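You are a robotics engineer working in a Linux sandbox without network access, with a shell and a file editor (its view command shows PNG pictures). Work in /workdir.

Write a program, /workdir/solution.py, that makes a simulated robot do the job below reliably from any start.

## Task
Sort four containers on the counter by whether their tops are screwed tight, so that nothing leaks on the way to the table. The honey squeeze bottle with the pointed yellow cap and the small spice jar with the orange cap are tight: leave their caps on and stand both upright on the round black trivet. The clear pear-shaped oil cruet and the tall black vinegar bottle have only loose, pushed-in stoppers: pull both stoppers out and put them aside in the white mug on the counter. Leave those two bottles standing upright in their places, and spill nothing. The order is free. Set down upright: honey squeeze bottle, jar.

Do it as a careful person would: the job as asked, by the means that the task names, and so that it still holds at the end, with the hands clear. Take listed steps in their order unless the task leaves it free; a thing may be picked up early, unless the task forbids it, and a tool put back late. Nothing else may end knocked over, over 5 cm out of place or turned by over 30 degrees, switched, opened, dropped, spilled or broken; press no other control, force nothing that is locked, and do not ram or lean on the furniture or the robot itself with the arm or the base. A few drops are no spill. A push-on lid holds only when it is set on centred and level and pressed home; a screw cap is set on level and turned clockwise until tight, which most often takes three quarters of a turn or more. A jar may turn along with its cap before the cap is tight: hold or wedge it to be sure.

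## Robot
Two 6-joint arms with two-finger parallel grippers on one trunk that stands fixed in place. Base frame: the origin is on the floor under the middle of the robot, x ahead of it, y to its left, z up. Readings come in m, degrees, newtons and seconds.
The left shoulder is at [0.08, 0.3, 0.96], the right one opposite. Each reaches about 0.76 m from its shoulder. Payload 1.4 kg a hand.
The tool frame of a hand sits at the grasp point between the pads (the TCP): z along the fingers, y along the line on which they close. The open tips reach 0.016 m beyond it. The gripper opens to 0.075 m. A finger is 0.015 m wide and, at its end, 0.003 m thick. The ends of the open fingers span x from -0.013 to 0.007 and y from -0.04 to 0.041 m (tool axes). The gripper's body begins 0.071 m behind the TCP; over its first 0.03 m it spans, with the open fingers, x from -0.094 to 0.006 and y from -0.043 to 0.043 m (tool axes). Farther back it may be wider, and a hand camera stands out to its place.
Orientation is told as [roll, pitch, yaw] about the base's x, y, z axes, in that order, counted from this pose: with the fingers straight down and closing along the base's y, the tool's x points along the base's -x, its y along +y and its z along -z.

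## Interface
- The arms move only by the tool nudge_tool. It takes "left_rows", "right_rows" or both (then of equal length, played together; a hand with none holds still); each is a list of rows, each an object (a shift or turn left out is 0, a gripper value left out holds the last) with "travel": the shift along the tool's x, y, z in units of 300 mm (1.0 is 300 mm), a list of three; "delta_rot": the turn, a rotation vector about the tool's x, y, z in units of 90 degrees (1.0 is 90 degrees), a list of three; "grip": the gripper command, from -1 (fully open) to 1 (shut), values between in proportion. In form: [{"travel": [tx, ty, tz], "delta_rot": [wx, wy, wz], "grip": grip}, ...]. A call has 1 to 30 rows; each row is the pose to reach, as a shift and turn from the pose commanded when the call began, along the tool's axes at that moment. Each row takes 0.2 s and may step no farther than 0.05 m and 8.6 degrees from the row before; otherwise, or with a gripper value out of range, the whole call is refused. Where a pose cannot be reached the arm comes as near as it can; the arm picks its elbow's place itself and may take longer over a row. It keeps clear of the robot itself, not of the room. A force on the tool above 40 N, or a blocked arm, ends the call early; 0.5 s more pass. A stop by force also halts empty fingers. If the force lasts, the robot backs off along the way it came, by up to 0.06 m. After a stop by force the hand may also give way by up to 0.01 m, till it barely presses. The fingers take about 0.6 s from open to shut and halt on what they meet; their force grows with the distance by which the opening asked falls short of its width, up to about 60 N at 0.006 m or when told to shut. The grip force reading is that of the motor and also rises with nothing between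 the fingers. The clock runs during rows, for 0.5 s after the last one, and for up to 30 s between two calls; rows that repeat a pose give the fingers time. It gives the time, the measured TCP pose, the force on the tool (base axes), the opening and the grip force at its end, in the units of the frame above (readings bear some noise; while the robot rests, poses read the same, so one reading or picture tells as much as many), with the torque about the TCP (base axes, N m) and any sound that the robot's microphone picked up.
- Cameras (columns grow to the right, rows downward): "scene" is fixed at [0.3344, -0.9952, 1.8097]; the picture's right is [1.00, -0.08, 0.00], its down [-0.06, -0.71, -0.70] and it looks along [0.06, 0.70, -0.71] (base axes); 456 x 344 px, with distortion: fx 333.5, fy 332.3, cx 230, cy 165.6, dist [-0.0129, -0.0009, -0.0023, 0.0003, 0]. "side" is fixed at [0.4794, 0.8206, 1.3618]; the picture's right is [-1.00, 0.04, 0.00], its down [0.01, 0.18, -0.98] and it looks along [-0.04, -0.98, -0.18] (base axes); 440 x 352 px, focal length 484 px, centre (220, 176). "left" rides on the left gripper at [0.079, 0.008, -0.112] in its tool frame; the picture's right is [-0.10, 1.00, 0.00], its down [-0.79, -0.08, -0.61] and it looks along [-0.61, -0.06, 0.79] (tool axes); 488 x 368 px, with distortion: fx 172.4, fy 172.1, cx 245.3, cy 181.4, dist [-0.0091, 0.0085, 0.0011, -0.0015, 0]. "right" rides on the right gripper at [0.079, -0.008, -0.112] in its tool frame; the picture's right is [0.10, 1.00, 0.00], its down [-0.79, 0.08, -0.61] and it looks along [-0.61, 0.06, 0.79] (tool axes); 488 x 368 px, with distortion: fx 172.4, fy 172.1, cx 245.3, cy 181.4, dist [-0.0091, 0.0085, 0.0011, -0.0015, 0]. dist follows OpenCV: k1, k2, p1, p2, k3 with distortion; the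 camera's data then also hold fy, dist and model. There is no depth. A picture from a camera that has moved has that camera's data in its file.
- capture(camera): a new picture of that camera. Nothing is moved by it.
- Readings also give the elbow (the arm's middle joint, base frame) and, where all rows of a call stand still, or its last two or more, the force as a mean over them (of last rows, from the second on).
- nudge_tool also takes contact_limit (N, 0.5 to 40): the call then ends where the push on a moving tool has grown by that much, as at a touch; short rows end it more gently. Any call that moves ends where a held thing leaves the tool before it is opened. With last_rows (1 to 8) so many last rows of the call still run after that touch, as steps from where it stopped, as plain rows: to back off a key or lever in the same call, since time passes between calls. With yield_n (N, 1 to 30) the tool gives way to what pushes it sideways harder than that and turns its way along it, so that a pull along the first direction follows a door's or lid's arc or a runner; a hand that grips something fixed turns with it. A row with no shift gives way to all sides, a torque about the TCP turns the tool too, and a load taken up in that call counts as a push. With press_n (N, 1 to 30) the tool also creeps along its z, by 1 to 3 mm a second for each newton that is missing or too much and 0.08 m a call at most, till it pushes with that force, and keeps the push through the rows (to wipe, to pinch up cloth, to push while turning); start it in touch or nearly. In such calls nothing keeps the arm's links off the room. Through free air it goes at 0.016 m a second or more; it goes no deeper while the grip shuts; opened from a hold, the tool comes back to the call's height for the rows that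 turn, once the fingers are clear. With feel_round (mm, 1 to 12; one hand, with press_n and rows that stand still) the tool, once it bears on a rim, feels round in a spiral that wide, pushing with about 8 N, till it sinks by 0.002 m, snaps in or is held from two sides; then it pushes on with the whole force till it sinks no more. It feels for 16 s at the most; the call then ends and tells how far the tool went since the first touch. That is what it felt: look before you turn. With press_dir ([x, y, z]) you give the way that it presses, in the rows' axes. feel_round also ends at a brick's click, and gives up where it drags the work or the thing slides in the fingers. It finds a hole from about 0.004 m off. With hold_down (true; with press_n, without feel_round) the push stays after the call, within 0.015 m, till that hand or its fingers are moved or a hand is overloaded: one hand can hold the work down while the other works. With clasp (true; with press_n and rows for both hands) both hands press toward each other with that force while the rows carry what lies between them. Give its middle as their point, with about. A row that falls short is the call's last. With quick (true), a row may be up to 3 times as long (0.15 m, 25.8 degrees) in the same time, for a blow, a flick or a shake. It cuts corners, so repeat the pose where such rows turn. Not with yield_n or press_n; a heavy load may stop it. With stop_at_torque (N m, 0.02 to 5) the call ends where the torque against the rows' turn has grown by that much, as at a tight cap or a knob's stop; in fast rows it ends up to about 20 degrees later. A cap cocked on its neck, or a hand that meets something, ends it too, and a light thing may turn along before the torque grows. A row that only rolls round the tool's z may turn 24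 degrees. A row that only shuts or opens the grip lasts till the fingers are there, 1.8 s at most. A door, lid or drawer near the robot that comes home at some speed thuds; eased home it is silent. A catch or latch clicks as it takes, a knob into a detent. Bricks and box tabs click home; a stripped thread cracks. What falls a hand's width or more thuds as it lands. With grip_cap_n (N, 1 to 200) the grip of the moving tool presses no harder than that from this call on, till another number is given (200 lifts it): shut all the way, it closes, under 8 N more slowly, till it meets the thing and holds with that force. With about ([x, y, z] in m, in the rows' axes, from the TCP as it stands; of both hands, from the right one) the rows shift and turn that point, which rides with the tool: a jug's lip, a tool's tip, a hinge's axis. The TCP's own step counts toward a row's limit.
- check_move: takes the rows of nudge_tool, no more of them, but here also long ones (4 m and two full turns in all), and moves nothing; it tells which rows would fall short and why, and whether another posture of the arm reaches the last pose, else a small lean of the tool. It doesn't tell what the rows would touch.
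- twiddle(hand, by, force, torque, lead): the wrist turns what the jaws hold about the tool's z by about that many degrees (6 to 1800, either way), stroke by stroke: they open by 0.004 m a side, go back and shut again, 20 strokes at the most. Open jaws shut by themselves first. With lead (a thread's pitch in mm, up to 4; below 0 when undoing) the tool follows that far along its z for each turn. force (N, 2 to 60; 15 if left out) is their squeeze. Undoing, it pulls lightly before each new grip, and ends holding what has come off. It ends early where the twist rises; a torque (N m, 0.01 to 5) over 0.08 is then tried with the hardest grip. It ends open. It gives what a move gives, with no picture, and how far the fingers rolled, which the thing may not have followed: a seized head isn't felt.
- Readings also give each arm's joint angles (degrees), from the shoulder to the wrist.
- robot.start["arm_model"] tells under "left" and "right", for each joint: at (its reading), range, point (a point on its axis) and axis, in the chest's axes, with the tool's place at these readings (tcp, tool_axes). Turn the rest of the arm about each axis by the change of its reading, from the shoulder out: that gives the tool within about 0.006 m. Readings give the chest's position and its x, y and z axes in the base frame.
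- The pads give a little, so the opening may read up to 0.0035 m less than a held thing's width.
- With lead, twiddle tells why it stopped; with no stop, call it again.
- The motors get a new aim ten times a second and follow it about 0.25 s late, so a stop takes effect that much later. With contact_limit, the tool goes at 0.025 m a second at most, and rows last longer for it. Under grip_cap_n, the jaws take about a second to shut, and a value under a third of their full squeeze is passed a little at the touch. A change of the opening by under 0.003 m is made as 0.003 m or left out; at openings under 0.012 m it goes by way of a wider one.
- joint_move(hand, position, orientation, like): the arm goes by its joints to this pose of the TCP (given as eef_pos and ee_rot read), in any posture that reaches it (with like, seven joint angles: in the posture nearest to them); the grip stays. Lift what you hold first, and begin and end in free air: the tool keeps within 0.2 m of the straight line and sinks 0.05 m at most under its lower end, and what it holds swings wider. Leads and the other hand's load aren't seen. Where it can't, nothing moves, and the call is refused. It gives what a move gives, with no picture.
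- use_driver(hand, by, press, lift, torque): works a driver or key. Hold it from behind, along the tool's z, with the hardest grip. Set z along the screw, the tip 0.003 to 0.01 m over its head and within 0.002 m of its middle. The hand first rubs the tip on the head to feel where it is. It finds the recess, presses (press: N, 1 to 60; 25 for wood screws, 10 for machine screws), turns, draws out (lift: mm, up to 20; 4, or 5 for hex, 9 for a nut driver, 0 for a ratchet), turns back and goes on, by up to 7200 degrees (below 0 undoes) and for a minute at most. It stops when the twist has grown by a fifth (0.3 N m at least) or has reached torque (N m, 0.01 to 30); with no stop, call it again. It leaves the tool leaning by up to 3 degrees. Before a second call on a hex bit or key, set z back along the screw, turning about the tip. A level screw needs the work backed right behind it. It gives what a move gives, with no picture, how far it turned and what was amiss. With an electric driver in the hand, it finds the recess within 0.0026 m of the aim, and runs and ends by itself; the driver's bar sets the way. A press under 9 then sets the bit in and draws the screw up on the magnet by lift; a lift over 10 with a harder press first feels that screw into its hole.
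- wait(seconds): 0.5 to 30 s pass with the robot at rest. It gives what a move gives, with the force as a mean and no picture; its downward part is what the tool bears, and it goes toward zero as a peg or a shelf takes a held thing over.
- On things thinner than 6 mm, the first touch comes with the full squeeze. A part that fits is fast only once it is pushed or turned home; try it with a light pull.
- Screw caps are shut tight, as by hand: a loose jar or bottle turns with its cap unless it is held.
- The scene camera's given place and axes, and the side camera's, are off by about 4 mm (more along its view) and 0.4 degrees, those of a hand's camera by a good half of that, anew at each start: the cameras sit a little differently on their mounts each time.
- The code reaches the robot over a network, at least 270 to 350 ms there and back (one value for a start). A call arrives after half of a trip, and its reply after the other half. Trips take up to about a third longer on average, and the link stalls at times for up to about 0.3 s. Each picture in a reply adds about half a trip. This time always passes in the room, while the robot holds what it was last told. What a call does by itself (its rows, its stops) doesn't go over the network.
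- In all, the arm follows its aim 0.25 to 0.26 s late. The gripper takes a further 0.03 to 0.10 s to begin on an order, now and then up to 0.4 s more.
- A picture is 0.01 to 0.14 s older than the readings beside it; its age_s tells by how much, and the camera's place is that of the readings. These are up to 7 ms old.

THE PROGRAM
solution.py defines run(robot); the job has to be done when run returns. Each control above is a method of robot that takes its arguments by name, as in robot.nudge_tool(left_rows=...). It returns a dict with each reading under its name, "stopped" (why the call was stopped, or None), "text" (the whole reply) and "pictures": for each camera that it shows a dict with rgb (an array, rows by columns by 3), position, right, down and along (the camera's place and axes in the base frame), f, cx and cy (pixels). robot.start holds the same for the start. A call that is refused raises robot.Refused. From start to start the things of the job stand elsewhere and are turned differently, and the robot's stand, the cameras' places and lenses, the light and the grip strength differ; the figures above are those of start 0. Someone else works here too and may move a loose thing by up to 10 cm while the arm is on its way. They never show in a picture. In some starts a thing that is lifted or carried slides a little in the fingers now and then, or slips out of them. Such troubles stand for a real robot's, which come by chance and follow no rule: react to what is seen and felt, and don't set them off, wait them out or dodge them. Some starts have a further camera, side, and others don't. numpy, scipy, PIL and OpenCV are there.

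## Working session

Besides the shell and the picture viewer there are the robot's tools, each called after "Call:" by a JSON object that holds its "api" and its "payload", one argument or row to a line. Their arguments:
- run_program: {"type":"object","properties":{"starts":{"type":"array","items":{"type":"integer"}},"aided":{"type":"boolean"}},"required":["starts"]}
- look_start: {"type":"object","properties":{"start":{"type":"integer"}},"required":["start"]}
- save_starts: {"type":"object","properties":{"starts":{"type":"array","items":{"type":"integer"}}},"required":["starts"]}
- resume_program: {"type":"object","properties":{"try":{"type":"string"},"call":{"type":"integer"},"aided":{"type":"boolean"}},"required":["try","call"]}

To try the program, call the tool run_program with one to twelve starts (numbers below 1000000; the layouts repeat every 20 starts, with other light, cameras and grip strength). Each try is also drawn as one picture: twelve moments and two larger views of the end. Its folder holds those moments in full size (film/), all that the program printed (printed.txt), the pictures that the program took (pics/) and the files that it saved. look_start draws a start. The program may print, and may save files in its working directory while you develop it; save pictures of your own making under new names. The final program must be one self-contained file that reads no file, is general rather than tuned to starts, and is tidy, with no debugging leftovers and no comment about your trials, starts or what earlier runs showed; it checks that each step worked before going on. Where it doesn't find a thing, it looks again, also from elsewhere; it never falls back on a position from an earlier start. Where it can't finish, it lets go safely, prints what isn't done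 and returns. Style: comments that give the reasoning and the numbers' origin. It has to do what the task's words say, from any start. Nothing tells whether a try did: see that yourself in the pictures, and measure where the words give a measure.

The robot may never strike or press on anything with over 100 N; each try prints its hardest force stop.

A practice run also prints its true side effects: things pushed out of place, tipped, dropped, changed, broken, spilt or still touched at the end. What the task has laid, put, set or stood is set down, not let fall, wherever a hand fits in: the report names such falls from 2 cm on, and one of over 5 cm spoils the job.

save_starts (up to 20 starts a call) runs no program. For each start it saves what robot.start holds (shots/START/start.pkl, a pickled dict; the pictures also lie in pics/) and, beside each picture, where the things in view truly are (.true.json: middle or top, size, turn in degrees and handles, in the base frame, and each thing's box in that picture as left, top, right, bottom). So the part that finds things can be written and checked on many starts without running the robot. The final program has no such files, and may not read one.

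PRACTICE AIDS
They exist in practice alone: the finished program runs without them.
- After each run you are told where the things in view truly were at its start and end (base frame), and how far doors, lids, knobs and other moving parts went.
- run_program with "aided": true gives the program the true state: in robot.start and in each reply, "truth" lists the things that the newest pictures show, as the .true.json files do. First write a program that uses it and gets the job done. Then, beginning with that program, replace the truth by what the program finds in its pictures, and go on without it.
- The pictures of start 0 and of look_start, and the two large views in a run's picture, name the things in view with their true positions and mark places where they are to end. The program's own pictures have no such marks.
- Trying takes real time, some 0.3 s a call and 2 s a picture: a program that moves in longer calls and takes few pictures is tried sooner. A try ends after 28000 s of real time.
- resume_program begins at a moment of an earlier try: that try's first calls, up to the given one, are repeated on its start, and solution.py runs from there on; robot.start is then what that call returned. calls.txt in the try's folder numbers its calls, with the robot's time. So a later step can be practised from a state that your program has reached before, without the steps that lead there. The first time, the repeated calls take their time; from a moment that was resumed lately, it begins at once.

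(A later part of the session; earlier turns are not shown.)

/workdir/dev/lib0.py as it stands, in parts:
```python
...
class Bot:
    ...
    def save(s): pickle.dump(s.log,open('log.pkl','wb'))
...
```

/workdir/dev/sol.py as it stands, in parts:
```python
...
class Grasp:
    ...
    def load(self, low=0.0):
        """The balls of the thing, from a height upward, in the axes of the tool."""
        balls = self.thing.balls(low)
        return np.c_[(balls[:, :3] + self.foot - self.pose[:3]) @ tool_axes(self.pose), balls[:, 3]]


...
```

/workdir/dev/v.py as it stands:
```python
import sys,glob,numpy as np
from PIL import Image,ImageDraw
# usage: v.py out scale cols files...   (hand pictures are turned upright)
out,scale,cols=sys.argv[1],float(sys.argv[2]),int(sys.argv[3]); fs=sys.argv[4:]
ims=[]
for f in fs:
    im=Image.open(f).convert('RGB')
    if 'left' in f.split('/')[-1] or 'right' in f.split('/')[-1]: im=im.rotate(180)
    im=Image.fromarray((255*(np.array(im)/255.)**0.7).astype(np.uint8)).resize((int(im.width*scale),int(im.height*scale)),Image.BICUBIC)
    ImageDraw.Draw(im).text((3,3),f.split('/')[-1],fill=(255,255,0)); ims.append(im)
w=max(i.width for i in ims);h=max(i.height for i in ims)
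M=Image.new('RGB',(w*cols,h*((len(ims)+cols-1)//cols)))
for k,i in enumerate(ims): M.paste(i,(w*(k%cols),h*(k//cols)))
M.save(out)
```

Call:
{"api": "run_program", "payload": {
  "starts": [143,144,145,146,147,148,149,150]
}}

```text
start 143: the program ran to its end; ended at 364 s after 193 calls; force stops 0; side effects: none; picture: runs/023_start143/film.png
truly, at the start (base frame, m): honey bottle middle [0.576, -0.267, 0.997], turned -127.0 degrees; trivet top [0.476, -0.467, 0.948], turned 95.0 degrees; turmeric jar middle [0.572, -0.153, 0.98], turned -160.0 degrees; olive oil cruet middle [0.567, 0.273, 1.047], turned -106.0 degrees; olive oil cruet stopper middle [0.567, 0.273, 1.184], turned -106.0 degrees; white mug middle [0.417, -0.203, 0.981], turned -111.0 degrees; balsamic vinegar bottle middle [0.52, 0.049, 1.062], turned -95.0 degrees; balsamic vinegar bottle stopper middle [0.52, 0.049, 1.21], turned -95.0 degrees; trivet middle [0.476, -0.467, 0.939], turned 95.0 degrees; rear right burner knob middle [0.308, 0.574, 0.774], turned to 0.0 degrees (shut 0.0, open 180.0); honey bottle cap middle [0.576, -0.267, 1.075], turned -127.0 degrees; right top drawer middle [0.568, 0.114, 0.806], slid to 0.0 (shut 0.0, open 0.38); far right drawer middle [0.568, -0.354, 0.806], slid to 0.0 (shut 0.0, open 0.38); right burner grate middle [0.65, 0.551, 0.917], turned -90.0 degrees; front right burner knob middle [0.308, 0.661, 0.774], turned to 0.0 degrees (shut 0.0, open 180.0); turmeric jar cap middle [0.572, -0.153, 1.024], turned -160.0 degrees
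truly, at the end (base frame, m): honey bottle middle [0.509, -0.483, 1.015], turned -174.0 degrees; trivet top [0.476, -0.467, 0.948], turned 95.0 degrees; turmeric jar middle [0.441, -0.451, 0.998], turned -153.0 degrees; olive oil cruet middle [0.567, 0.274, 1.047], turned -108.0 degrees; white mug middle [0.417, -0.203, 0.981], turned -111.0 degrees; balsamic vinegar bottle middle [0.52, 0.049, 1.062], turned -95.0 degrees; turmeric jar cap middle [0.441, -0.451, 1.042], turned -153.0 degrees; honey bottle cap middle [0.509, -0.483, 1.093], turned -174.0 degrees; trivet middle [0.476, -0.467, 0.939], turned 95.0 degrees; microwave door button middle [0.617, -0.141, 1.389], turned to -0.0 degrees (shut 0.0, open 12.0); microwave start button middle [0.609, -0.169, 1.437], slid to -0.0 (shut 0.0, open 0.002); butter dish cover middle [0.685, -0.36, 0.961], turned -96.0 degrees
truly, parts that move: rear right burner knob turns from 0 (shut) to 180 (open) degrees: 0 at the start, 0 to 0 on the way, 0 at the end; right top drawer slides from 0 (shut) to 380 (open) mm: 0 at the start, 0 to 0 on the way, 0 at the end; far right drawer slides from 0 (shut) to 380 (open) mm: 0 at the start, 0 to 0 on the way, 0 at the end; front right burner knob turns from 0 (shut) to 180 (open) degrees: 0 at the start, 0 to 0 on the way, 0 at the end; left browning dial turns from -125 (shut) to 125 (open) degrees: 25 at the start, 25 to 25 on the way, 25 at the end; right browning dial turns from -125 (shut) to 125 (open) degrees: 25 at the start, 25 to 25 on the way, 25 at the end; microwave door button turns from 0 (shut) to 12 (open) degrees: -0 at the start, -0 to -0 on the way, -0 at the end; microwave stop button slides from 0 (shut) to 2 (open) mm: -0 at the start, -0 to -0 on the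 way, -0 at the end
Done.

start 144: the program ran to its end; ended at 378 s after 212 calls; force stops 0; side effects: none; picture: runs/023_start144/film.png
truly, at the start (base frame, m): honey bottle middle [0.554, -0.299, 0.997], turned -177.0 degrees; trivet top [0.489, -0.529, 0.948], turned -150.0 degrees; turmeric jar middle [0.594, -0.07, 0.98], turned 69.0 degrees; olive oil cruet middle [0.423, 0.167, 1.047], turned -47.0 degrees; olive oil cruet stopper middle [0.423, 0.167, 1.184], turned -47.0 degrees; white mug middle [0.411, -0.169, 0.981], turned -86.0 degrees; balsamic vinegar bottle middle [0.45, -0.043, 1.062], turned -78.0 degrees; balsamic vinegar bottle stopper middle [0.45, -0.043, 1.21], turned -78.0 degrees; trivet middle [0.489, -0.529, 0.939], turned -150.0 degrees; rear right burner knob middle [0.308, 0.474, 0.774], turned to 0.0 degrees (shut 0.0, open 180.0); honey bottle cap middle [0.554, -0.299, 1.075], turned -177.0 degrees; front right burner knob middle [0.308, 0.561, 0.774], turned to 0.0 degrees (shut 0.0, open 180.0); right burner grate middle [0.65, 0.451, 0.917], turned -90.0 degrees; far right drawer middle [0.568, -0.453, 0.806], slid to 0.0 (shut 0.0, open 0.38)
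truly, at the end (base frame, m): honey bottle middle [0.52, -0.544, 1.015], turned 148.0 degrees; trivet top [0.489, -0.529, 0.948], turned -150.0 degrees; turmeric jar middle [0.455, -0.515, 0.998], turned -13.0 degrees; olive oil cruet middle [0.423, 0.167, 1.047], turned -48.0 degrees; white mug middle [0.411, -0.169, 0.981], turned -86.0 degrees; balsamic vinegar bottle middle [0.45, -0.043, 1.063], turned -79.0 degrees; turmeric jar cap middle [0.455, -0.515, 1.042], turned -13.0 degrees; honey bottle cap middle [0.52, -0.544, 1.093], turned 148.0 degrees; trivet middle [0.489, -0.529, 0.939], turned -150.0 degrees; microwave door button middle [0.617, -0.241, 1.389], turned to -0.0 degrees (shut 0.0, open 12.0); rear right burner knob middle [0.308, 0.474, 0.774], turned to 0.0 degrees (shut 0.0, open 180.0); microwave start button middle [0.609, -0.269, 1.437], slid to -0.0 (shut 0.0, open 0.002); microwave stop button middle [0.609, -0.229, 1.437], slid to -0.0 (shut 0.0, open 0.002)
truly, parts that move: rear right burner knob turns from 0 (shut) to 180 (open) degrees: 0 at the start, 0 to 0 on the way, 0 at the end; front right burner knob turns from 0 (shut) to 180 (open) degrees: 0 at the start, 0 to 0 on the way, 0 at the end; far right drawer slides from 0 (shut) to 380 (open) mm: 0 at the start, 0 to 0 on the way, 0 at the end; microwave door button turns from 0 (shut) to 12 (open) degrees: -0 at the start, -0 to -0 on the way, -0 at the end; left browning dial turns from -125 (shut) to 125 (open) degrees: 25 at the start, 25 to 25 on the way, 25 at the end; right top drawer slides from 0 (shut) to 380 (open) mm: 0 at the start, 0 to 0 on the way, 0 at the end; right browning dial turns from -125 (shut) to 125 (open) degrees: 25 at the start, 25 to 25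 on the way, 25 at the end; microwave stop button slides from 0 (shut) to 2 (open) mm: -0 at the start, -0 to -0 on the way, -0 at the end
Trouble with the spice jar: stopped in row 7 (right hand): the held thing left the tool; the commanded pose is now the measured one.
Done.

start 145: the program ran to its end; ended at 387 s after 207 calls; force stops 0; side effects: none; picture: runs/023_start145/film.png
truly, at the start (base frame, m): honey bottle middle [0.618, -0.085, 0.997], turned -96.0 degrees; trivet top [0.49, -0.309, 0.948], turned -40.0 degrees; turmeric jar middle [0.573, 0.068, 0.98], turned -2.0 degrees; olive oil cruet middle [0.58, 0.278, 1.047], turned -90.0 degrees; olive oil cruet stopper middle [0.58, 0.278, 1.184], turned -90.0 degrees; white mug middle [0.458, -0.058, 0.981], turned 24.0 degrees; balsamic vinegar bottle middle [0.436, 0.161, 1.062], turned -4.0 degrees; balsamic vinegar bottle stopper middle [0.436, 0.161, 1.21], turned -4.0 degrees; trivet middle [0.49, -0.309, 0.939], turned -40.0 degrees; turmeric jar cap middle [0.573, 0.068, 1.024], turned -2.0 degrees; right top drawer middle [0.568, 0.214, 0.806], slid to 0.0 (shut 0.0, open 0.38); left browning dial middle [0.703, 0.187, 0.993], turned to 25.0 degrees (shut -125.0, open 125.0); left toaster cancel button middle [0.71, 0.187, 1.042], slid to -0.0 (shut 0.0, open 0.002)
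truly, at the end (base frame, m): honey bottle middle [0.521, -0.306, 1.015], turned -117.0 degrees; trivet top [0.49, -0.309, 0.948], turned -40.0 degrees; turmeric jar middle [0.451, -0.309, 0.998], turned -10.0 degrees; olive oil cruet middle [0.577, 0.282, 1.047], turned -90.0 degrees; white mug middle [0.458, -0.058, 0.981], turned 24.0 degrees; balsamic vinegar bottle middle [0.436, 0.161, 1.062], turned -4.0 degrees; turmeric jar cap middle [0.451, -0.309, 1.042], turned -10.0 degrees; honey bottle cap middle [0.521, -0.306, 1.093], turned -117.0 degrees; trivet middle [0.49, -0.309, 0.939], turned -40.0 degrees; butter dish cover middle [0.685, -0.26, 0.961], turned -96.0 degrees; butter middle [0.685, -0.257, 0.95], turned -96.0 degrees
truly, parts that move: right top drawer slides from 0 (shut) to 380 (open) mm: 0 at the start, 0 to 0 on the way, 0 at the end; left browning dial turns from -125 (shut) to 125 (open) degrees: 25 at the start, 25 to 25 on the way, 25 at the end; left toaster cancel button slides from 0 (shut) to 2 (open) mm: -0 at the start, -0 to -0 on the way, -0 at the end; microwave door button turns from 0 (shut) to 12 (open) degrees: -0 at the start, -0 to -0 on the way, -0 at the end; right browning dial turns from -125 (shut) to 125 (open) degrees: 25 at the start, 25 to 25 on the way, 25 at the end; microwave stop button slides from 0 (shut) to 2 (open) mm: -0 at the start, -0 to -0 on the way, -0 at the end; microwave start button slides from 0 (shut) to 2 (open) mm: -0 at the start, -0 to -0 on the way, -0 at the end; right toaster lever slides from 0 (shut) to 56 (open) mm: -0 at the start, -0 to -0 on the way, -0 at the end
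Done.

start 146: the program ran to its end; ended at 435 s after 244 calls; force stops 0; side effects: vinegar broken; spilled 150 ml or g; something was spilt; picture: runs/023_start146/film.png
truly, at the start (base frame, m): honey bottle middle [0.636, -0.261, 0.997], turned -6.0 degrees; trivet top [0.504, -0.444, 0.948], turned 14.0 degrees; turmeric jar middle [0.66, -0.15, 0.98], turned -54.0 degrees; olive oil cruet middle [0.486, 0.115, 1.047], turned 53.0 degrees; olive oil cruet stopper middle [0.486, 0.115, 1.184], turned 53.0 degrees; white mug middle [0.506, -0.172, 0.981], turned -84.0 degrees; balsamic vinegar bottle middle [0.477, 0.007, 1.062], turned 97.0 degrees; balsamic vinegar bottle stopper middle [0.477, 0.007, 1.21], turned 97.0 degrees; trivet middle [0.504, -0.444, 0.939], turned 14.0 degrees; rear right burner knob middle [0.358, 0.524, 0.774], turned to 0.0 degrees (shut 0.0, open 180.0); far right drawer middle [0.618, -0.403, 0.806], slid to 0.0 (shut 0.0, open 0.38); right top drawer middle [0.618, 0.064, 0.806], slid to 0.0 (shut 0.0, open 0.38); honey bottle cap middle [0.636, -0.261, 1.075], turned -6.0 degrees; front right burner knob middle [0.358, 0.611, 0.774], turned to 0.0 degrees (shut 0.0, open 180.0); turmeric jar cap middle [0.66, -0.15, 1.024], turned -54.0 degrees; glass butter dish middle [0.735, -0.41, 0.936], turned -96.0 degrees
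truly, at the end (base frame, m): honey bottle middle [0.532, -0.453, 1.015], turned -52.0 degrees; trivet top [0.504, -0.444, 0.948], turned 14.0 degrees; turmeric jar middle [0.466, -0.436, 0.998], turned -139.0 degrees; olive oil cruet middle [0.486, 0.115, 1.047], turned 53.0 degrees; olive oil cruet stopper middle [0.519, -0.184, 1.002], turned 42.0 degrees; white mug middle [0.506, -0.174, 0.981], turned -82.0 degrees; turmeric jar cap middle [0.466, -0.436, 1.042], turned -139.0 degrees; honey bottle cap middle [0.532, -0.453, 1.093], turned -52.0 degrees; trivet middle [0.504, -0.444, 0.939], turned 14.0 degrees
truly, parts that move: rear right burner knob turns from 0 (shut) to 180 (open) degrees: 0 at the start, 0 to 0 on the way, 0 at the end; far right drawer slides from 0 (shut) to 380 (open) mm: 0 at the start, 0 to 0 on the way, 0 at the end; right top drawer slides from 0 (shut) to 380 (open) mm: 0 at the start, 0 to 0 on the way, 0 at the end; front right burner knob turns from 0 (shut) to 180 (open) degrees: 0 at the start, 0 to 0 on the way, 0 at the end; microwave door button turns from 0 (shut) to 12 (open) degrees: -0 at the start, -0 to -0 on the way, -0 at the end; left browning dial turns from -125 (shut) to 125 (open) degrees: 25 at the start, 25 to 25 on the way, 25 at the end; right browning dial turns from -125 (shut) to 125 (open) degrees: 25 at the start, 25 to 25 on the way, 25 at the end; left toaster lever slides from 0 (shut) to 56 (open) mm: -0 at the start, -0 to -0 on the way, -0 at the end
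Trouble with the vinegar bottle: no camera shows it.
Trouble with the vinegar bottle: no camera shows it.
Trouble with the vinegar bottle: no camera shows it.
Trouble with the vinegar bottle: no camera shows it.
Trouble with the vinegar bottle: no camera shows it.
Not done: the vinegar bottle is not in sight.

start 147: the program ran to its end; ended at 367 s after 205 calls; force stops 0; side effects: none; picture: runs/023_start147/film.png
truly, at the start (base frame, m): honey bottle middle [0.587, -0.128, 0.997], turned 15.0 degrees; trivet top [0.531, -0.386, 0.948], turned 49.0 degrees; turmeric jar middle [0.665, 0.017, 0.98], turned 174.0 degrees; olive oil cruet middle [0.529, 0.259, 1.047], turned 86.0 degrees; olive oil cruet stopper middle [0.529, 0.259, 1.184], turned 86.0 degrees; white mug middle [0.474, -0.162, 0.981], turned -129.0 degrees; balsamic vinegar bottle middle [0.576, 0.086, 1.062], turned -99.0 degrees; balsamic vinegar bottle stopper middle [0.576, 0.086, 1.21], turned -99.0 degrees; trivet middle [0.531, -0.386, 0.939], turned 49.0 degrees; far right drawer middle [0.618, -0.303, 0.806], slid to 0.0 (shut 0.0, open 0.38); rear right burner knob middle [0.358, 0.624, 0.774], turned to 0.0 degrees (shut 0.0, open 180.0); right top drawer middle [0.618, 0.164, 0.806], slid to 0.0 (shut 0.0, open 0.38); honey bottle cap middle [0.587, -0.128, 1.075], turned 15.0 degrees; front right burner knob middle [0.358, 0.711, 0.774], turned to 0.0 degrees (shut 0.0, open 180.0); glass butter dish middle [0.735, -0.31, 0.936], turned -96.0 degrees; butter middle [0.735, -0.307, 0.95], turned -96.0 degrees
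truly, at the end (base frame, m): honey bottle middle [0.563, -0.389, 1.015], turned 30.0 degrees; trivet top [0.531, -0.386, 0.948], turned 49.0 degrees; turmeric jar middle [0.495, -0.38, 0.998], turned 137.0 degrees; olive oil cruet middle [0.529, 0.259, 1.047], turned 87.0 degrees; olive oil cruet stopper middle [0.467, -0.177, 0.996], turned 15.0 degrees; white mug middle [0.474, -0.162, 0.981], turned -129.0 degrees; balsamic vinegar bottle middle [0.576, 0.087, 1.063], turned -99.0 degrees; turmeric jar cap middle [0.495, -0.38, 1.042], turned 137.0 degrees; honey bottle cap middle [0.563, -0.389, 1.093], turned 30.0 degrees; trivet middle [0.531, -0.386, 0.939], turned 49.0 degrees
truly, parts that move: far right drawer slides from 0 (shut) to 380 (open) mm: 0 at the start, 0 to 0 on the way, 0 at the end; rear right burner knob turns from 0 (shut) to 180 (open) degrees: 0 at the start, 0 to 0 on the way, 0 at the end; right top drawer slides from 0 (shut) to 380 (open) mm: 0 at the start, 0 to 0 on the way, 0 at the end; front right burner knob turns from 0 (shut) to 180 (open) degrees: 0 at the start, 0 to 0 on the way, 0 at the end; microwave door button turns from 0 (shut) to 12 (open) degrees: -0 at the start, -0 to -0 on the way, -0 at the end; right browning dial turns from -125 (shut) to 125 (open) degrees: 25 at the start, 25 to 25 on the way, 25 at the end; left browning dial turns from -125 (shut) to 125 (open) degrees: 25 at the start, 25 to 25 on the way, 25 at the end; right toaster lever slides from 0 (shut) to 56 (open) mm: -0 at the start, -0 to -0 on the way, -0 at the end
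Done.

start 148: the program ran to its end; ended at 366 s after 210 calls; force stops 0; side effects: none; picture: runs/023_start148/film.png
truly, at the start (base frame, m): honey bottle middle [0.688, -0.176, 0.997], turned 37.0 degrees; trivet top [0.572, -0.368, 0.948], turned -60.0 degrees; turmeric jar middle [0.585, -0.192, 0.98], turned 64.0 degrees; olive oil cruet middle [0.654, 0.228, 1.047], turned 166.0 degrees; olive oil cruet stopper middle [0.654, 0.228, 1.184], turned 166.0 degrees; white mug middle [0.547, 0.022, 0.981], turned 4.0 degrees; balsamic vinegar bottle middle [0.647, 0.046, 1.062], turned 98.0 degrees; balsamic vinegar bottle stopper middle [0.647, 0.046, 1.21], turned 98.0 degrees; trivet middle [0.572, -0.368, 0.939], turned -60.0 degrees; rear right burner knob middle [0.408, 0.574, 0.774], turned to 0.0 degrees (shut 0.0, open 180.0); turmeric jar cap middle [0.585, -0.192, 1.024], turned 64.0 degrees; far right drawer middle [0.668, -0.354, 0.806], slid to 0.0 (shut 0.0, open 0.38); front right burner knob middle [0.408, 0.661, 0.774], turned to 0.0 degrees (shut 0.0, open 180.0); right top drawer middle [0.668, 0.114, 0.806], slid to 0.0 (shut 0.0, open 0.38); honey bottle cap middle [0.688, -0.176, 1.075], turned 37.0 degrees
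truly, at the end (base frame, m): honey bottle middle [0.604, -0.367, 1.015], turned -3.0 degrees; trivet top [0.572, -0.368, 0.948], turned -60.0 degrees; turmeric jar middle [0.535, -0.359, 0.998], turned 45.0 degrees; olive oil cruet middle [0.652, 0.225, 1.047], turned 169.0 degrees; white mug middle [0.547, 0.022, 0.981], turned 4.0 degrees; balsamic vinegar bottle middle [0.646, 0.046, 1.062], turned 98.0 degrees; turmeric jar cap middle [0.535, -0.359, 1.042], turned 45.0 degrees; honey bottle cap middle [0.604, -0.367, 1.093], turned -3.0 degrees; trivet middle [0.572, -0.368, 0.939], turned -60.0 degrees
truly, parts that move: rear right burner knob turns from 0 (shut) to 180 (open) degrees: 0 at the start, 0 to 0 on the way, 0 at the end; far right drawer slides from 0 (shut) to 380 (open) mm: 0 at the start, 0 to 0 on the way, 0 at the end; front right burner knob turns from 0 (shut) to 180 (open) degrees: 0 at the start, 0 to 0 on the way, 0 at the end; right top drawer slides from 0 (shut) to 380 (open) mm: 0 at the start, 0 to 0 on the way, 0 at the end; right browning dial turns from -125 (shut) to 125 (open) degrees: 25 at the start, 25 to 25 on the way, 25 at the end; left browning dial turns from -125 (shut) to 125 (open) degrees: 25 at the start, 25 to 25 on the way, 25 at the end; right toaster lever slides from 0 (shut) to 56 (open) mm: -0 at the start, -0 to -0 on the way, -0 at the end; left toaster lever slides from 0 (shut) to 56 (open) mm: -0 at the start, -0 to -0 on the way, -0 at the end
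Done.

start 149: the program ran to its end; ended at 410 s after 226 calls; force stops 0; side effects: none; picture: runs/023_start149/film.png
truly, at the start (base frame, m): honey bottle middle [0.696, 0.013, 0.997], turned -124.0 degrees; trivet top [0.536, -0.215, 0.948], turned -78.0 degrees; turmeric jar middle [0.716, 0.085, 0.98], turned -176.0 degrees; olive oil cruet middle [0.631, 0.342, 1.047], turned 44.0 degrees; olive oil cruet stopper middle [0.631, 0.342, 1.184], turned 44.0 degrees; white mug middle [0.547, 0.089, 0.981], turned 25.0 degrees; balsamic vinegar bottle middle [0.627, 0.224, 1.062], turned 24.0 degrees; balsamic vinegar bottle stopper middle [0.627, 0.224, 1.21], turned 24.0 degrees; trivet middle [0.536, -0.215, 0.939], turned -78.0 degrees; right top drawer middle [0.668, 0.314, 0.806], slid to 0.0 (shut 0.0, open 0.38); far right drawer middle [0.668, -0.153, 0.806], slid to 0.0 (shut 0.0, open 0.38)
truly, at the end (base frame, m): honey bottle middle [0.569, -0.206, 1.015], turned -147.0 degrees; trivet top [0.536, -0.215, 0.948], turned -78.0 degrees; turmeric jar middle [0.502, -0.219, 0.998], turned 153.0 degrees; olive oil cruet middle [0.631, 0.34, 1.047], turned 44.0 degrees; white mug middle [0.547, 0.089, 0.981], turned 25.0 degrees; balsamic vinegar bottle middle [0.626, 0.221, 1.063], turned 22.0 degrees; turmeric jar cap middle [0.502, -0.219, 1.042], turned 153.0 degrees; honey bottle cap middle [0.569, -0.206, 1.093], turned -147.0 degrees; trivet middle [0.536, -0.215, 0.939], turned -78.0 degrees
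truly, parts that move: right top drawer slides from 0 (shut) to 380 (open) mm: 0 at the start, 0 to 0 on the way, 0 at the end; far right drawer slides from 0 (shut) to 380 (open) mm: 0 at the start, 0 to 0 on the way, 0 at the end; left browning dial turns from -125 (shut) to 125 (open) degrees: 25 at the start, 25 to 25 on the way, 25 at the end; right browning dial turns from -125 (shut) to 125 (open) degrees: 25 at the start, 25 to 25 on the way, 25 at the end; left toaster lever slides from 0 (shut) to 56 (open) mm: -0 at the start, -0 to -0 on the way, -0 at the end; right toaster lever slides from 0 (shut) to 56 (open) mm: -0 at the start, -0 to -0 on the way, -0 at the end; left toaster cancel button slides from 0 (shut) to 2 (open) mm: -0 at the start, -0 to -0 on the way, -0 at the end; right toaster cancel button slides from 0 (shut) to 2 (open) mm: -0 at the start, -0 to -0 on the way, -0 at the end
Done.

start 150: the program ran to its end; ended at 321 s after 187 calls; force stops 0; side effects: none; picture: runs/023_start150/film.png
truly, at the start (base frame, m): honey bottle middle [0.591, -0.337, 0.997], turned 156.0 degrees; trivet top [0.506, -0.492, 0.948], turned -4.0 degrees; turmeric jar middle [0.666, -0.295, 0.98], turned -58.0 degrees; olive oil cruet middle [0.504, 0.117, 1.047], turned 5.0 degrees; olive oil cruet stopper middle [0.504, 0.117, 1.184], turned 5.0 degrees; white mug middle [0.481, -0.268, 0.981], turned -11.0 degrees; balsamic vinegar bottle middle [0.572, -0.093, 1.062], turned -110.0 degrees; balsamic vinegar bottle stopper middle [0.572, -0.093, 1.21], turned -110.0 degrees; rear right burner knob middle [0.358, 0.424, 0.774], turned to 0.0 degrees (shut 0.0, open 180.0); trivet middle [0.506, -0.492, 0.939],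 turned -4.0 degrees; front right burner knob middle [0.358, 0.511, 0.774], turned to 0.0 degrees (shut 0.0, open 180.0); honey bottle cap middle [0.591, -0.337, 1.075], turned 156.0 degrees; far right drawer middle [0.618, -0.503, 0.806], slid to 0.0 (shut 0.0, open 0.38); turmeric jar cap middle [0.666, -0.295, 1.024], turned -58.0 degrees; right top drawer middle [0.618, -0.036, 0.806], slid to 0.0 (shut 0.0, open 0.38); right burner grate middle [0.7, 0.401, 0.917], turned -90.0 degrees
truly, at the end (base frame, m): honey bottle middle [0.531, -0.5, 1.015], turned 85.0 degrees; trivet top [0.506, -0.492, 0.948], turned -4.0 degrees; turmeric jar middle [0.469, -0.474, 0.998], turned -104.0 degrees; olive oil cruet middle [0.503, 0.117, 1.047], turned 5.0 degrees; white mug middle [0.482, -0.268, 0.981], turned -10.0 degrees; balsamic vinegar bottle middle [0.571, -0.093, 1.062], turned -109.0 degrees; turmeric jar cap middle [0.469, -0.474, 1.042], turned -104.0 degrees; honey bottle cap middle [0.531, -0.5, 1.093], turned 85.0 degrees; trivet middle [0.506, -0.492, 0.939], turned -4.0 degrees; microwave door button middle [0.667, -0.291, 1.389], turned to -0.0 degrees (shut 0.0, open 12.0)
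truly, parts that move: rear right burner knob turns from 0 (shut) to 180 (open) degrees: 0 at the start, 0 to 0 on the way, 0 at the end; front right burner knob turns from 0 (shut) to 180 (open) degrees: 0 at the start, 0 to 0 on the way, 0 at the end; far right drawer slides from 0 (shut) to 380 (open) mm: 0 at the start, 0 to 0 on the way, 0 at the end; right top drawer slides from 0 (shut) to 380 (open) mm: 0 at the start, 0 to 0 on the way, 0 at the end; microwave door button turns from 0 (shut) to 12 (open) degrees: -0 at the start, -0 to -0 on the way, -0 at the end; left browning dial turns from -125 (shut) to 125 (open) degrees: 25 at the start, 25 to 25 on the way, 25 at the end; right browning dial turns from -125 (shut) to 125 (open) degrees: 25 at the start, 25 to 25 on the way, 25 at the end; left toaster lever slides from 0 (shut) to 56 (open) mm: -0 at the start, -0 to -0 on the way, -0 at the end
Done.
```

View /workdir/runs/023_start146/film.png

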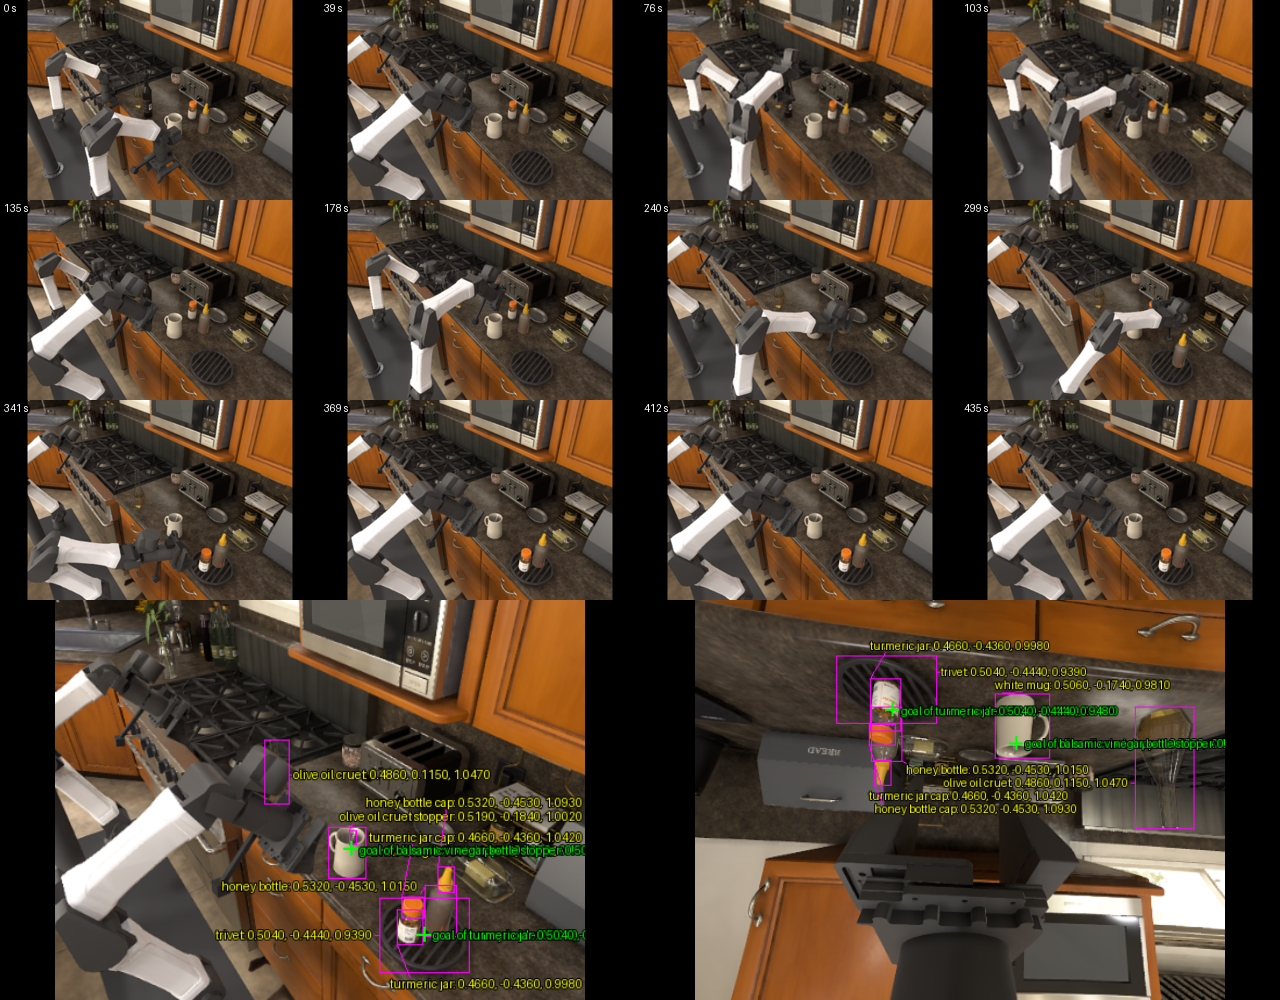

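```bash
cd /workdir; cp solution.py dev/sol023.py; ls runs/023_start146 runs/023_start146/film; ls runs/023_start146/pics | wc -l; ls runs/023_start146/pics | grep png | head -70 | tr '\n' ' '; echo; head -90 runs/023_start146/calls.txt | cut -c1-130
```

```text
runs/023_start146:
calls.txt
film
film.png
pics
printed.txt
solution.py

runs/023_start146/film:
00_0s.png
01_39s.png
02_76s.png
03_103s.png
04_135s.png
05_178s.png
06_240s.png
07_299s.png
08_341s.png
09_369s.png
10_412s.png
11_435s.png
280
000_left.png 000_right.png 000_scene.png 000_side.png 005_left.png 006_right.png 008_left.png 013_right.png 015_scene.png 016_side.png 017_left.png 019_right.png 020_scene.png 021_side.png 025_left.png 026_scene.png 027_side.png 031_left.png 032_scene.png 033_side.png 040_right.png 041_scene.png 042_side.png 046_right.png 047_scene.png 048_side.png 060_right.png 061_scene.png 062_side.png 072_left.png 073_scene.png 074_side.png 077_left.png 078_right.png 079_scene.png 080_side.png 084_left.png 085_scene.png 086_side.png 089_left.png 090_scene.png 091_side.png 096_right.png 097_scene.png 098_side.png 101_right.png 102_scene.png 103_side.png 111_right.png 112_scene.png 113_side.png 124_left.png 125_scene.png 126_side.png 128_left.png 129_right.png 130_scene.png 131_side.png 133_left.png 135_left.png 138_right.png 140_right.png 141_scene.png 142_side.png 143_left.png 144_right.png 145_scene.png 146_side.png 149_right.png 150_scene.png 
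1 1.8 s nudge_tool
2 3.9 s nudge_tool
3 8.1 s nudge_tool
4 8.5 s capture
5 9.2 s capture
6 13.1 s nudge_tool
7 13.4 s capture
8 16.9 s nudge_tool
9 20.4 s nudge_tool
10 20.8 s capture
11 24.3 s nudge_tool
12 24.8 s capture
13 25.4 s capture
14 37.5 s capture
15 38.0 s capture
16 38.6 s capture
17 39.2 s capture
18 43.5 s nudge_tool
19 48.2 s nudge_tool
20 48.7 s capture
21 49.2 s capture
22 49.9 s capture
23 52.5 s nudge_tool
24 55.7 s nudge_tool
25 56.0 s capture
26 56.6 s capture
27 57.4 s capture
28 59.9 s nudge_tool
29 62.0 s nudge_tool
30 63.9 s nudge_tool
31 69.0 s nudge_tool
32 69.3 s capture
33 70.0 s capture
34 70.6 s capture
35 73.1 s nudge_tool
36 76.2 s nudge_tool
37 76.5 s capture
38 77.2 s capture
39 77.8 s capture
40 80.7 s nudge_tool
41 82.4 s nudge_tool
42 83.9 s nudge_tool
43 85.4 s nudge_tool
44 86.9 s nudge_tool
45 88.4 s nudge_tool
46 90.1 s nudge_tool
47 95.7 s nudge_tool
48 96.1 s capture
49 96.7 s capture
50 97.3 s capture
51 100.8 s nudge_tool
52 102.9 s nudge_tool
53 105.2 s nudge_tool
54 107.0 s nudge_tool
55 110.7 s nudge_tool
56 112.3 s nudge_tool
57 115.4 s nudge_tool
58 115.8 s capture
59 116.4 s capture
60 117.0 s capture
61 123.0 s nudge_tool
62 123.4 s capture
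63 123.9 s capture
64 124.5 s capture
65 125.1 s capture
66 129.0 s nudge_tool
67 133.8 s nudge_tool
68 134.3 s capture
69 134.9 s capture
70 135.4 s capture
71 138.1 s nudge_tool
72 141.2 s nudge_tool
73 141.6 s capture
74 142.2 s capture
75 142.8 s capture
76 146.4 s nudge_tool
77 148.2 s nudge_tool
78 153.5 s nudge_tool
79 153.9 s capture
80 154.5 s capture
81 155.1 s capture
82 157.6 s nudge_tool
83 160.7 s nudge_tool
84 161.1 s capture
85 161.7 s capture
86 162.3 s capture
87 164.9 s nudge_tool
88 166.6 s nudge_tool
89 168.3 s nudge_tool
90 171.0 s nudge_tool
```

```bash
cd /workdir; sed -n 90,112p runs/023_start146/calls.txt | tr '\n' ';'; P=runs/023_start146/pics; python dev/v.py /tmp/m.png 1 3 $P/079_scene.png $P/090_scene.png $P/097_scene.png $P/102_scene.png $P/112_scene.png $P/125_scene.png $P/080_side.png $P/091_side.png $P/098_side.png $P/103_side.png $P/113_side.png $P/126_side.png
```

```text
90 171.0 s nudge_tool;91 173.6 s nudge_tool;92 177.1 s nudge_tool;93 177.5 s capture;94 178.2 s capture;95 178.9 s capture;96 182.1 s nudge_tool;97 183.4 s nudge_tool;98 185.5 s nudge_tool;99 187.8 s nudge_tool;100 189.7 s nudge_tool;101 193.4 s nudge_tool;102 195.1 s nudge_tool;103 198.4 s nudge_tool;104 198.8 s capture;105 199.4 s capture;106 200.0 s capture;107 206.0 s nudge_tool;108 206.4 s capture;109 206.9 s capture;110 207.6 s capture;111 208.2 s capture;112 212.8 s nudge_tool;
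```

View /tmp/m.png

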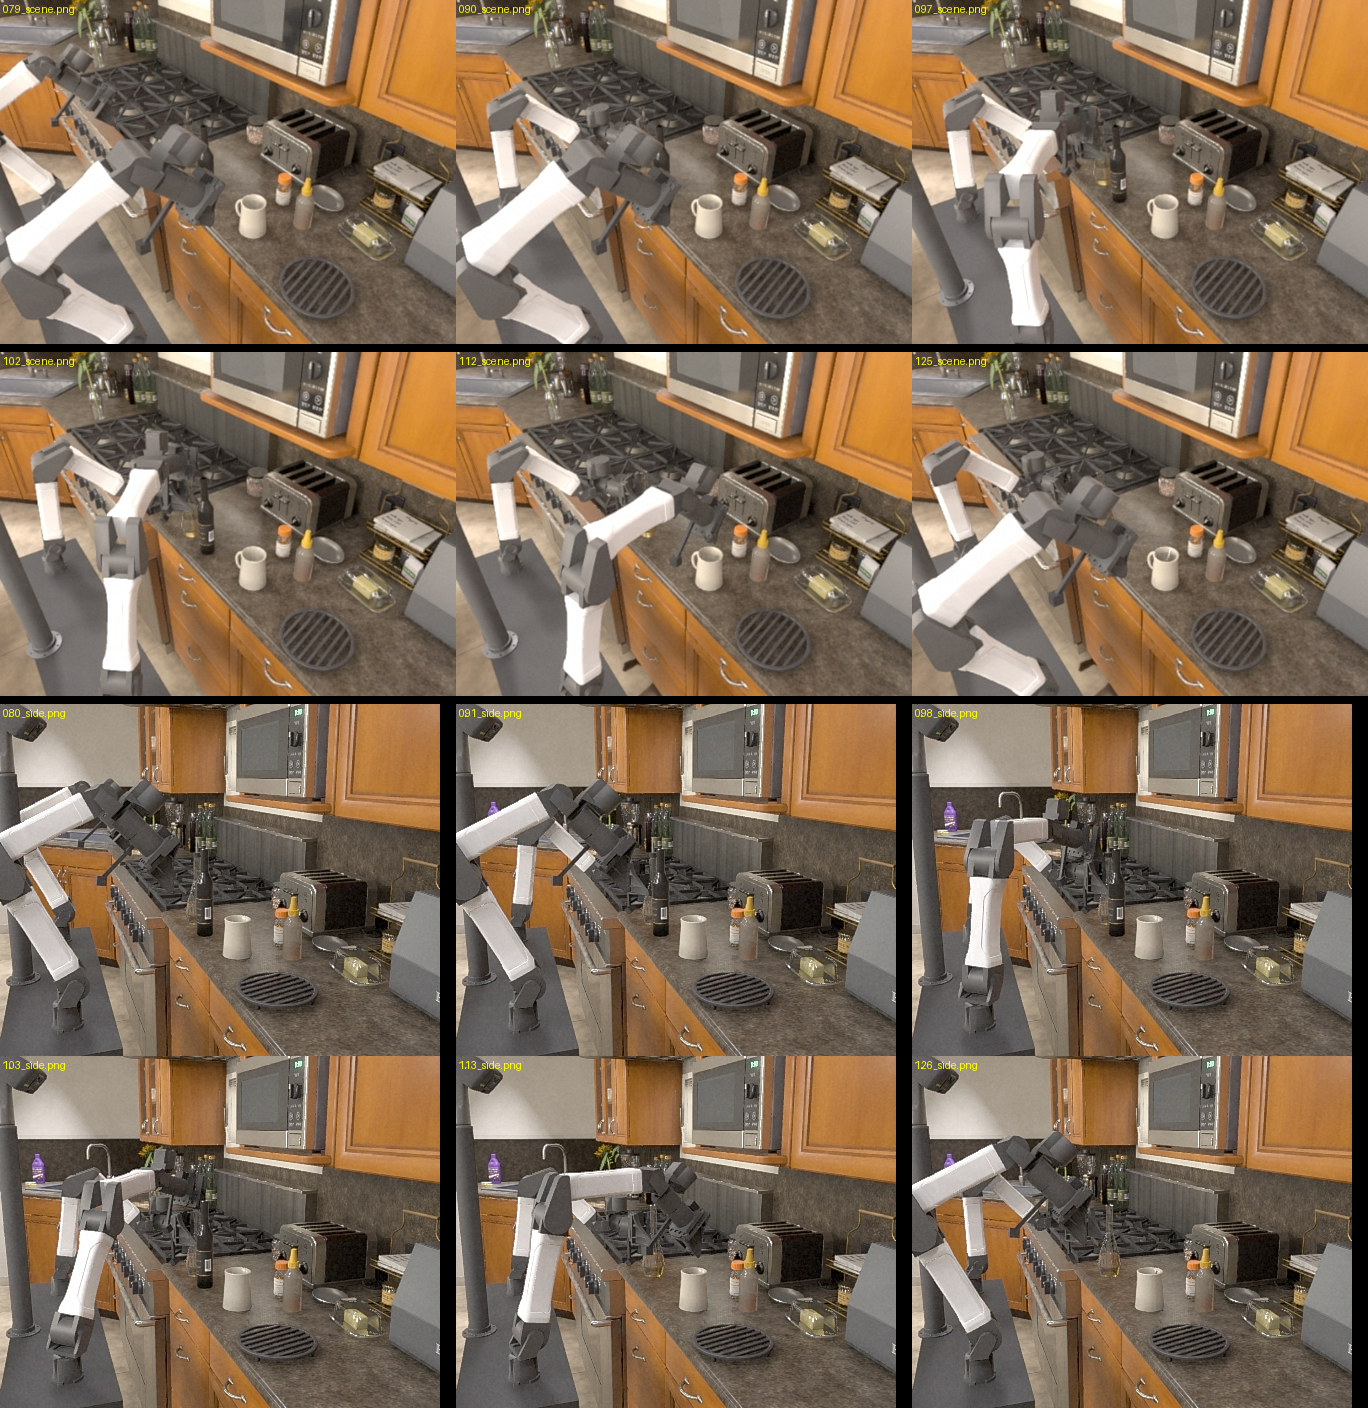

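```bash
cd /workdir; cat > solution.py <<'EOF'
import pickle
def run(robot):
    s=robot.start; out=[s]
    print([l for l in s['text'].split('\n') if not l.startswith(('chest',)) and 'moment' not in l and 'elbow' not in l and ('right' in l or 'heard' in l)])
    for c in ('scene','side','right'): out.append(robot.capture(camera=c))
    print([(t['centre'],t['tilt']) for r in out[1:3] for t in r.get('truth',[]) if t['name']=='balsamic vinegar bottle'])
    pickle.dump(out,open('probe.pkl','wb'))
EOF
```

```text
(no output)
```

Call:
{"api": "resume_program", "payload": {
  "try": "023_start146",
  "call": 89,
  "aided": true
}}

```text
start 146: the program ran to its end; ended at 170 s after 3 calls; force stops 0; side effects: oil cruet is still touched; oil cruet/cap is still touched; picture: runs/024_start146/film.png
truly, at the start (base frame, m): honey bottle middle [0.636, -0.261, 0.997], turned -6.0 degrees; trivet top [0.504, -0.444, 0.948], turned 14.0 degrees; turmeric jar middle [0.66, -0.15, 0.98], turned -54.0 degrees; olive oil cruet middle [0.486, 0.115, 1.047], turned 53.0 degrees; olive oil cruet stopper middle [0.486, 0.115, 1.184], turned 53.0 degrees; white mug middle [0.506, -0.172, 0.981], turned -84.0 degrees; balsamic vinegar bottle middle [0.477, 0.007, 1.062], turned 97.0 degrees; balsamic vinegar bottle stopper middle [0.477, 0.007, 1.21], turned 97.0 degrees; trivet middle [0.504, -0.444, 0.939], turned 14.0 degrees; rear right burner knob middle [0.358, 0.524, 0.774], turned to 0.0 degrees (shut 0.0, open 180.0); far right drawer middle [0.618, -0.403, 0.806], slid to 0.0 (shut 0.0, open 0.38); right top drawer middle [0.618, 0.064, 0.806], slid to 0.0 (shut 0.0, open 0.38); honey bottle cap middle [0.636, -0.261, 1.075], turned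 -6.0 degrees; front right burner knob middle [0.358, 0.611, 0.774], turned to 0.0 degrees (shut 0.0, open 180.0); turmeric jar cap middle [0.66, -0.15, 1.024], turned -54.0 degrees; glass butter dish middle [0.735, -0.41, 0.936], turned -96.0 degrees
truly, at the end (base frame, m): honey bottle middle [0.636, -0.261, 0.997], turned -6.0 degrees; trivet top [0.504, -0.444, 0.948], turned 14.0 degrees; turmeric jar middle [0.66, -0.15, 0.98], turned -54.0 degrees; olive oil cruet middle [0.486, 0.115, 1.048], turned 53.0 degrees; olive oil cruet stopper middle [0.484, 0.114, 1.231], turned 52.0 degrees; white mug middle [0.506, -0.172, 0.981], turned -83.0 degrees; balsamic vinegar bottle middle [0.477, 0.007, 1.062], turned 97.0 degrees; right top drawer middle [0.618, 0.064, 0.806], slid to 0.0 (shut 0.0, open 0.38); left browning dial middle [0.753, 0.037, 0.993], turned to 25.0 degrees (shut -125.0, open 125.0); turmeric jar cap middle [0.66, -0.15, 1.024], turned -54.0 degrees; microwave door middle [0.673, 0.04, 1.487], turned to 0.2 degrees (shut 0.0, open 92.0); right browning dial middle [0.753, -0.103, 0.993], turned to 25.0 degrees (shut -125.0, open 125.0); pink salt jar lid middle [0.84, 0.201, 1.018], turned -90.0 degrees; left toaster lever middle [0.844, 0.009, 1.027], slid to -0.0 (shut 0.0, open 0.056); pink salt jar middle [0.84, 0.201, 0.975], turned -90.0 degrees; honey bottle cap middle [0.636, -0.261, 1.075], turned -6.0 degrees
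truly, parts that move: rear right burner knob turns from 0 (shut) to 180 (open) degrees: 0 at the start, 0 to 0 on the way, 0 at the end; far right drawer slides from 0 (shut) to 380 (open) mm: 0 at the start, 0 to 0 on the way, 0 at the end; right top drawer slides from 0 (shut) to 380 (open) mm: 0 at the start, 0 to 0 on the way, 0 at the end; front right burner knob turns from 0 (shut) to 180 (open) degrees: 0 at the start, 0 to 0 on the way, 0 at the end; microwave door button turns from 0 (shut) to 12 (open) degrees: -0 at the start, -0 to -0 on the way, -0 at the end; left browning dial turns from -125 (shut) to 125 (open) degrees: 25 at the start, 25 to 25 on the way, 25 at the end; right browning dial turns from -125 (shut) to 125 (open) degrees: 25 at the start, 25 to 25 on the way, 25 at the end; left toaster lever slides from 0 (shut) to 56 (open) mm: -0 at the start, -0 to -0 on the way, -0 at the end
['right_eef_pos: [0.5054, 0.1201, 1.2013]', 'right_ee_rot: [22.9, -79.9, 5.6]', 'right_contact_force: [1.8, 2.8, 2.7]', 'right_opening: 0.0231', 'right_grip_force: 60.8', 'right_joint angles: [47.9, 30.9, 0.0, 50.1, 18.9, 108.8, 7.2]', "right joints allow a turn about the tool's z of: [110.0, -120.0]"]
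[([0.477, 0.007, 1.062], 0), ([0.477, 0.007, 1.062], 0)]
```

Call:
{"api": "resume_program", "payload": {
  "try": "023_start146",
  "call": 91,
  "aided": true
}}

```text
start 146: the program ran to its end; ended at 176 s after 3 calls; force stops 0; side effects: oil cruet is still touched; oil cruet/cap is still touched; vinegar is still touched; picture: runs/025_start146/film.png
truly, at the start (base frame, m): honey bottle middle [0.636, -0.261, 0.997], turned -6.0 degrees; trivet top [0.504, -0.444, 0.948], turned 14.0 degrees; turmeric jar middle [0.66, -0.15, 0.98], turned -54.0 degrees; olive oil cruet middle [0.486, 0.115, 1.047], turned 53.0 degrees; olive oil cruet stopper middle [0.486, 0.115, 1.184], turned 53.0 degrees; white mug middle [0.506, -0.172, 0.981], turned -84.0 degrees; balsamic vinegar bottle middle [0.477, 0.007, 1.062], turned 97.0 degrees; balsamic vinegar bottle stopper middle [0.477, 0.007, 1.21], turned 97.0 degrees; trivet middle [0.504, -0.444, 0.939], turned 14.0 degrees; rear right burner knob middle [0.358, 0.524, 0.774], turned to 0.0 degrees (shut 0.0, open 180.0); far right drawer middle [0.618, -0.403, 0.806], slid to 0.0 (shut 0.0, open 0.38); right top drawer middle [0.618, 0.064, 0.806], slid to 0.0 (shut 0.0, open 0.38); honey bottle cap middle [0.636, -0.261, 1.075], turned -6.0 degrees; front right burner knob middle [0.358, 0.611, 0.774], turned to 0.0 degrees (shut 0.0, open 180.0); turmeric jar cap middle [0.66, -0.15, 1.024], turned -54.0 degrees; glass butter dish middle [0.735, -0.41, 0.936], turned -96.0 degrees
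truly, at the end (base frame, m): honey bottle middle [0.636, -0.261, 0.997], turned -6.0 degrees; trivet top [0.504, -0.444, 0.948], turned 14.0 degrees; turmeric jar middle [0.66, -0.15, 0.98], turned -54.0 degrees; olive oil cruet middle [0.486, 0.115, 1.048], turned 53.0 degrees; olive oil cruet stopper middle [0.525, -0.054, 1.215], turned 49.0 degrees; white mug middle [0.506, -0.172, 0.981], turned -83.0 degrees; balsamic vinegar bottle middle [0.48, -0.03, 1.064], turned 97.0 degrees; turmeric jar cap middle [0.66, -0.15, 1.024], turned -54.0 degrees; honey bottle cap middle [0.636, -0.261, 1.075], turned -6.0 degrees; right top drawer middle [0.618, 0.064, 0.806], slid to 0.0 (shut 0.0, open 0.38); right toaster cancel button middle [0.76, -0.103, 1.042], slid to -0.0 (shut 0.0, open 0.002); microwave door button middle [0.667, -0.191, 1.389], turned to -0.0 degrees (shut 0.0, open 12.0); left browning dial middle [0.753, 0.037, 0.993], turned to 25.0 degrees (shut -125.0, open 125.0); left toaster cancel button middle [0.76, 0.037, 1.042], slid to -0.0 (shut 0.0, open 0.002); right browning dial middle [0.753, -0.103, 0.993], turned to 25.0 degrees (shut -125.0, open 125.0); microwave stop button middle [0.659, -0.179, 1.437], slid to -0.0 (shut 0.0, open 0.002)
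truly, parts that move: rear right burner knob turns from 0 (shut) to 180 (open) degrees: 0 at the start, 0 to 0 on the way, 0 at the end; far right drawer slides from 0 (shut) to 380 (open) mm: 0 at the start, 0 to 0 on the way, 0 at the end; right top drawer slides from 0 (shut) to 380 (open) mm: 0 at the start, 0 to 0 on the way, 0 at the end; front right burner knob turns from 0 (shut) to 180 (open) degrees: 0 at the start, 0 to 0 on the way, 0 at the end; left browning dial turns from -125 (shut) to 125 (open) degrees: 25 at the start, 25 to 25 on the way, 25 at the end; left toaster cancel button slides from 0 (shut) to 2 (open) mm: -0 at the start, -0 to -0 on the way, -0 at the end; microwave door turns from 0 (shut) to 92 (open) degrees: 0.2 at the start, 0.2 to 0.2 on the way, 0.2 at the end; right browning dial turns from -125 (shut) to 125 (open) degrees: 25 at the start, 25 to 25 on the way, 25 at the end
['right_eef_pos: [0.5464, -0.0503, 1.1824]', 'right_ee_rot: [6.8, -77.3, 18.3]', 'right_contact_force: [3.2, 2.7, 4.3]', 'right_opening: 0.0231', 'right_grip_force: 60.8', 'right_joint angles: [27.8, 12.4, 0.0, 77.6, 12.6, 92.5, 2.1]', "right joints allow a turn about the tool's z of: [110.0, -120.0]"]
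[([0.48, -0.03, 1.064], 16), ([0.48, -0.03, 1.064], 16)]
```

```bash
cd /workdir; cp dev/sol023.py solution.py; ls runs/025_start146/pics | tail -5; python - <<'EOF'
import pickle,sys,numpy as np
from PIL import Image
sys.path.insert(0,'dev')
for r in ('024','025'):
    o=pickle.load(open(f'runs/{r}_start146/probe.pkl','rb'))
    for x in o[1:]:
        for c,p in x['pictures'].items(): Image.fromarray(p['rgb']).save(f'/tmp/{r}_{c}.png')
ims=[Image.open(f'/tmp/{r}_{c}.png').crop(b).resize((660,660),Image.LANCZOS) for r in ('024','025') for c,b in (('scene',(90,40,310,260)),('side',(90,70,310,290)))]
m=Image.new('RGB',(1320,1320))
for i,im in enumerate(ims): m.paste(im,(660*(i%2),660*(i//2)))
m.save('/tmp/m.png')
EOF
```

```text
115_scene.png
116_side.json
116_side.png
117_right.json
117_right.png
```

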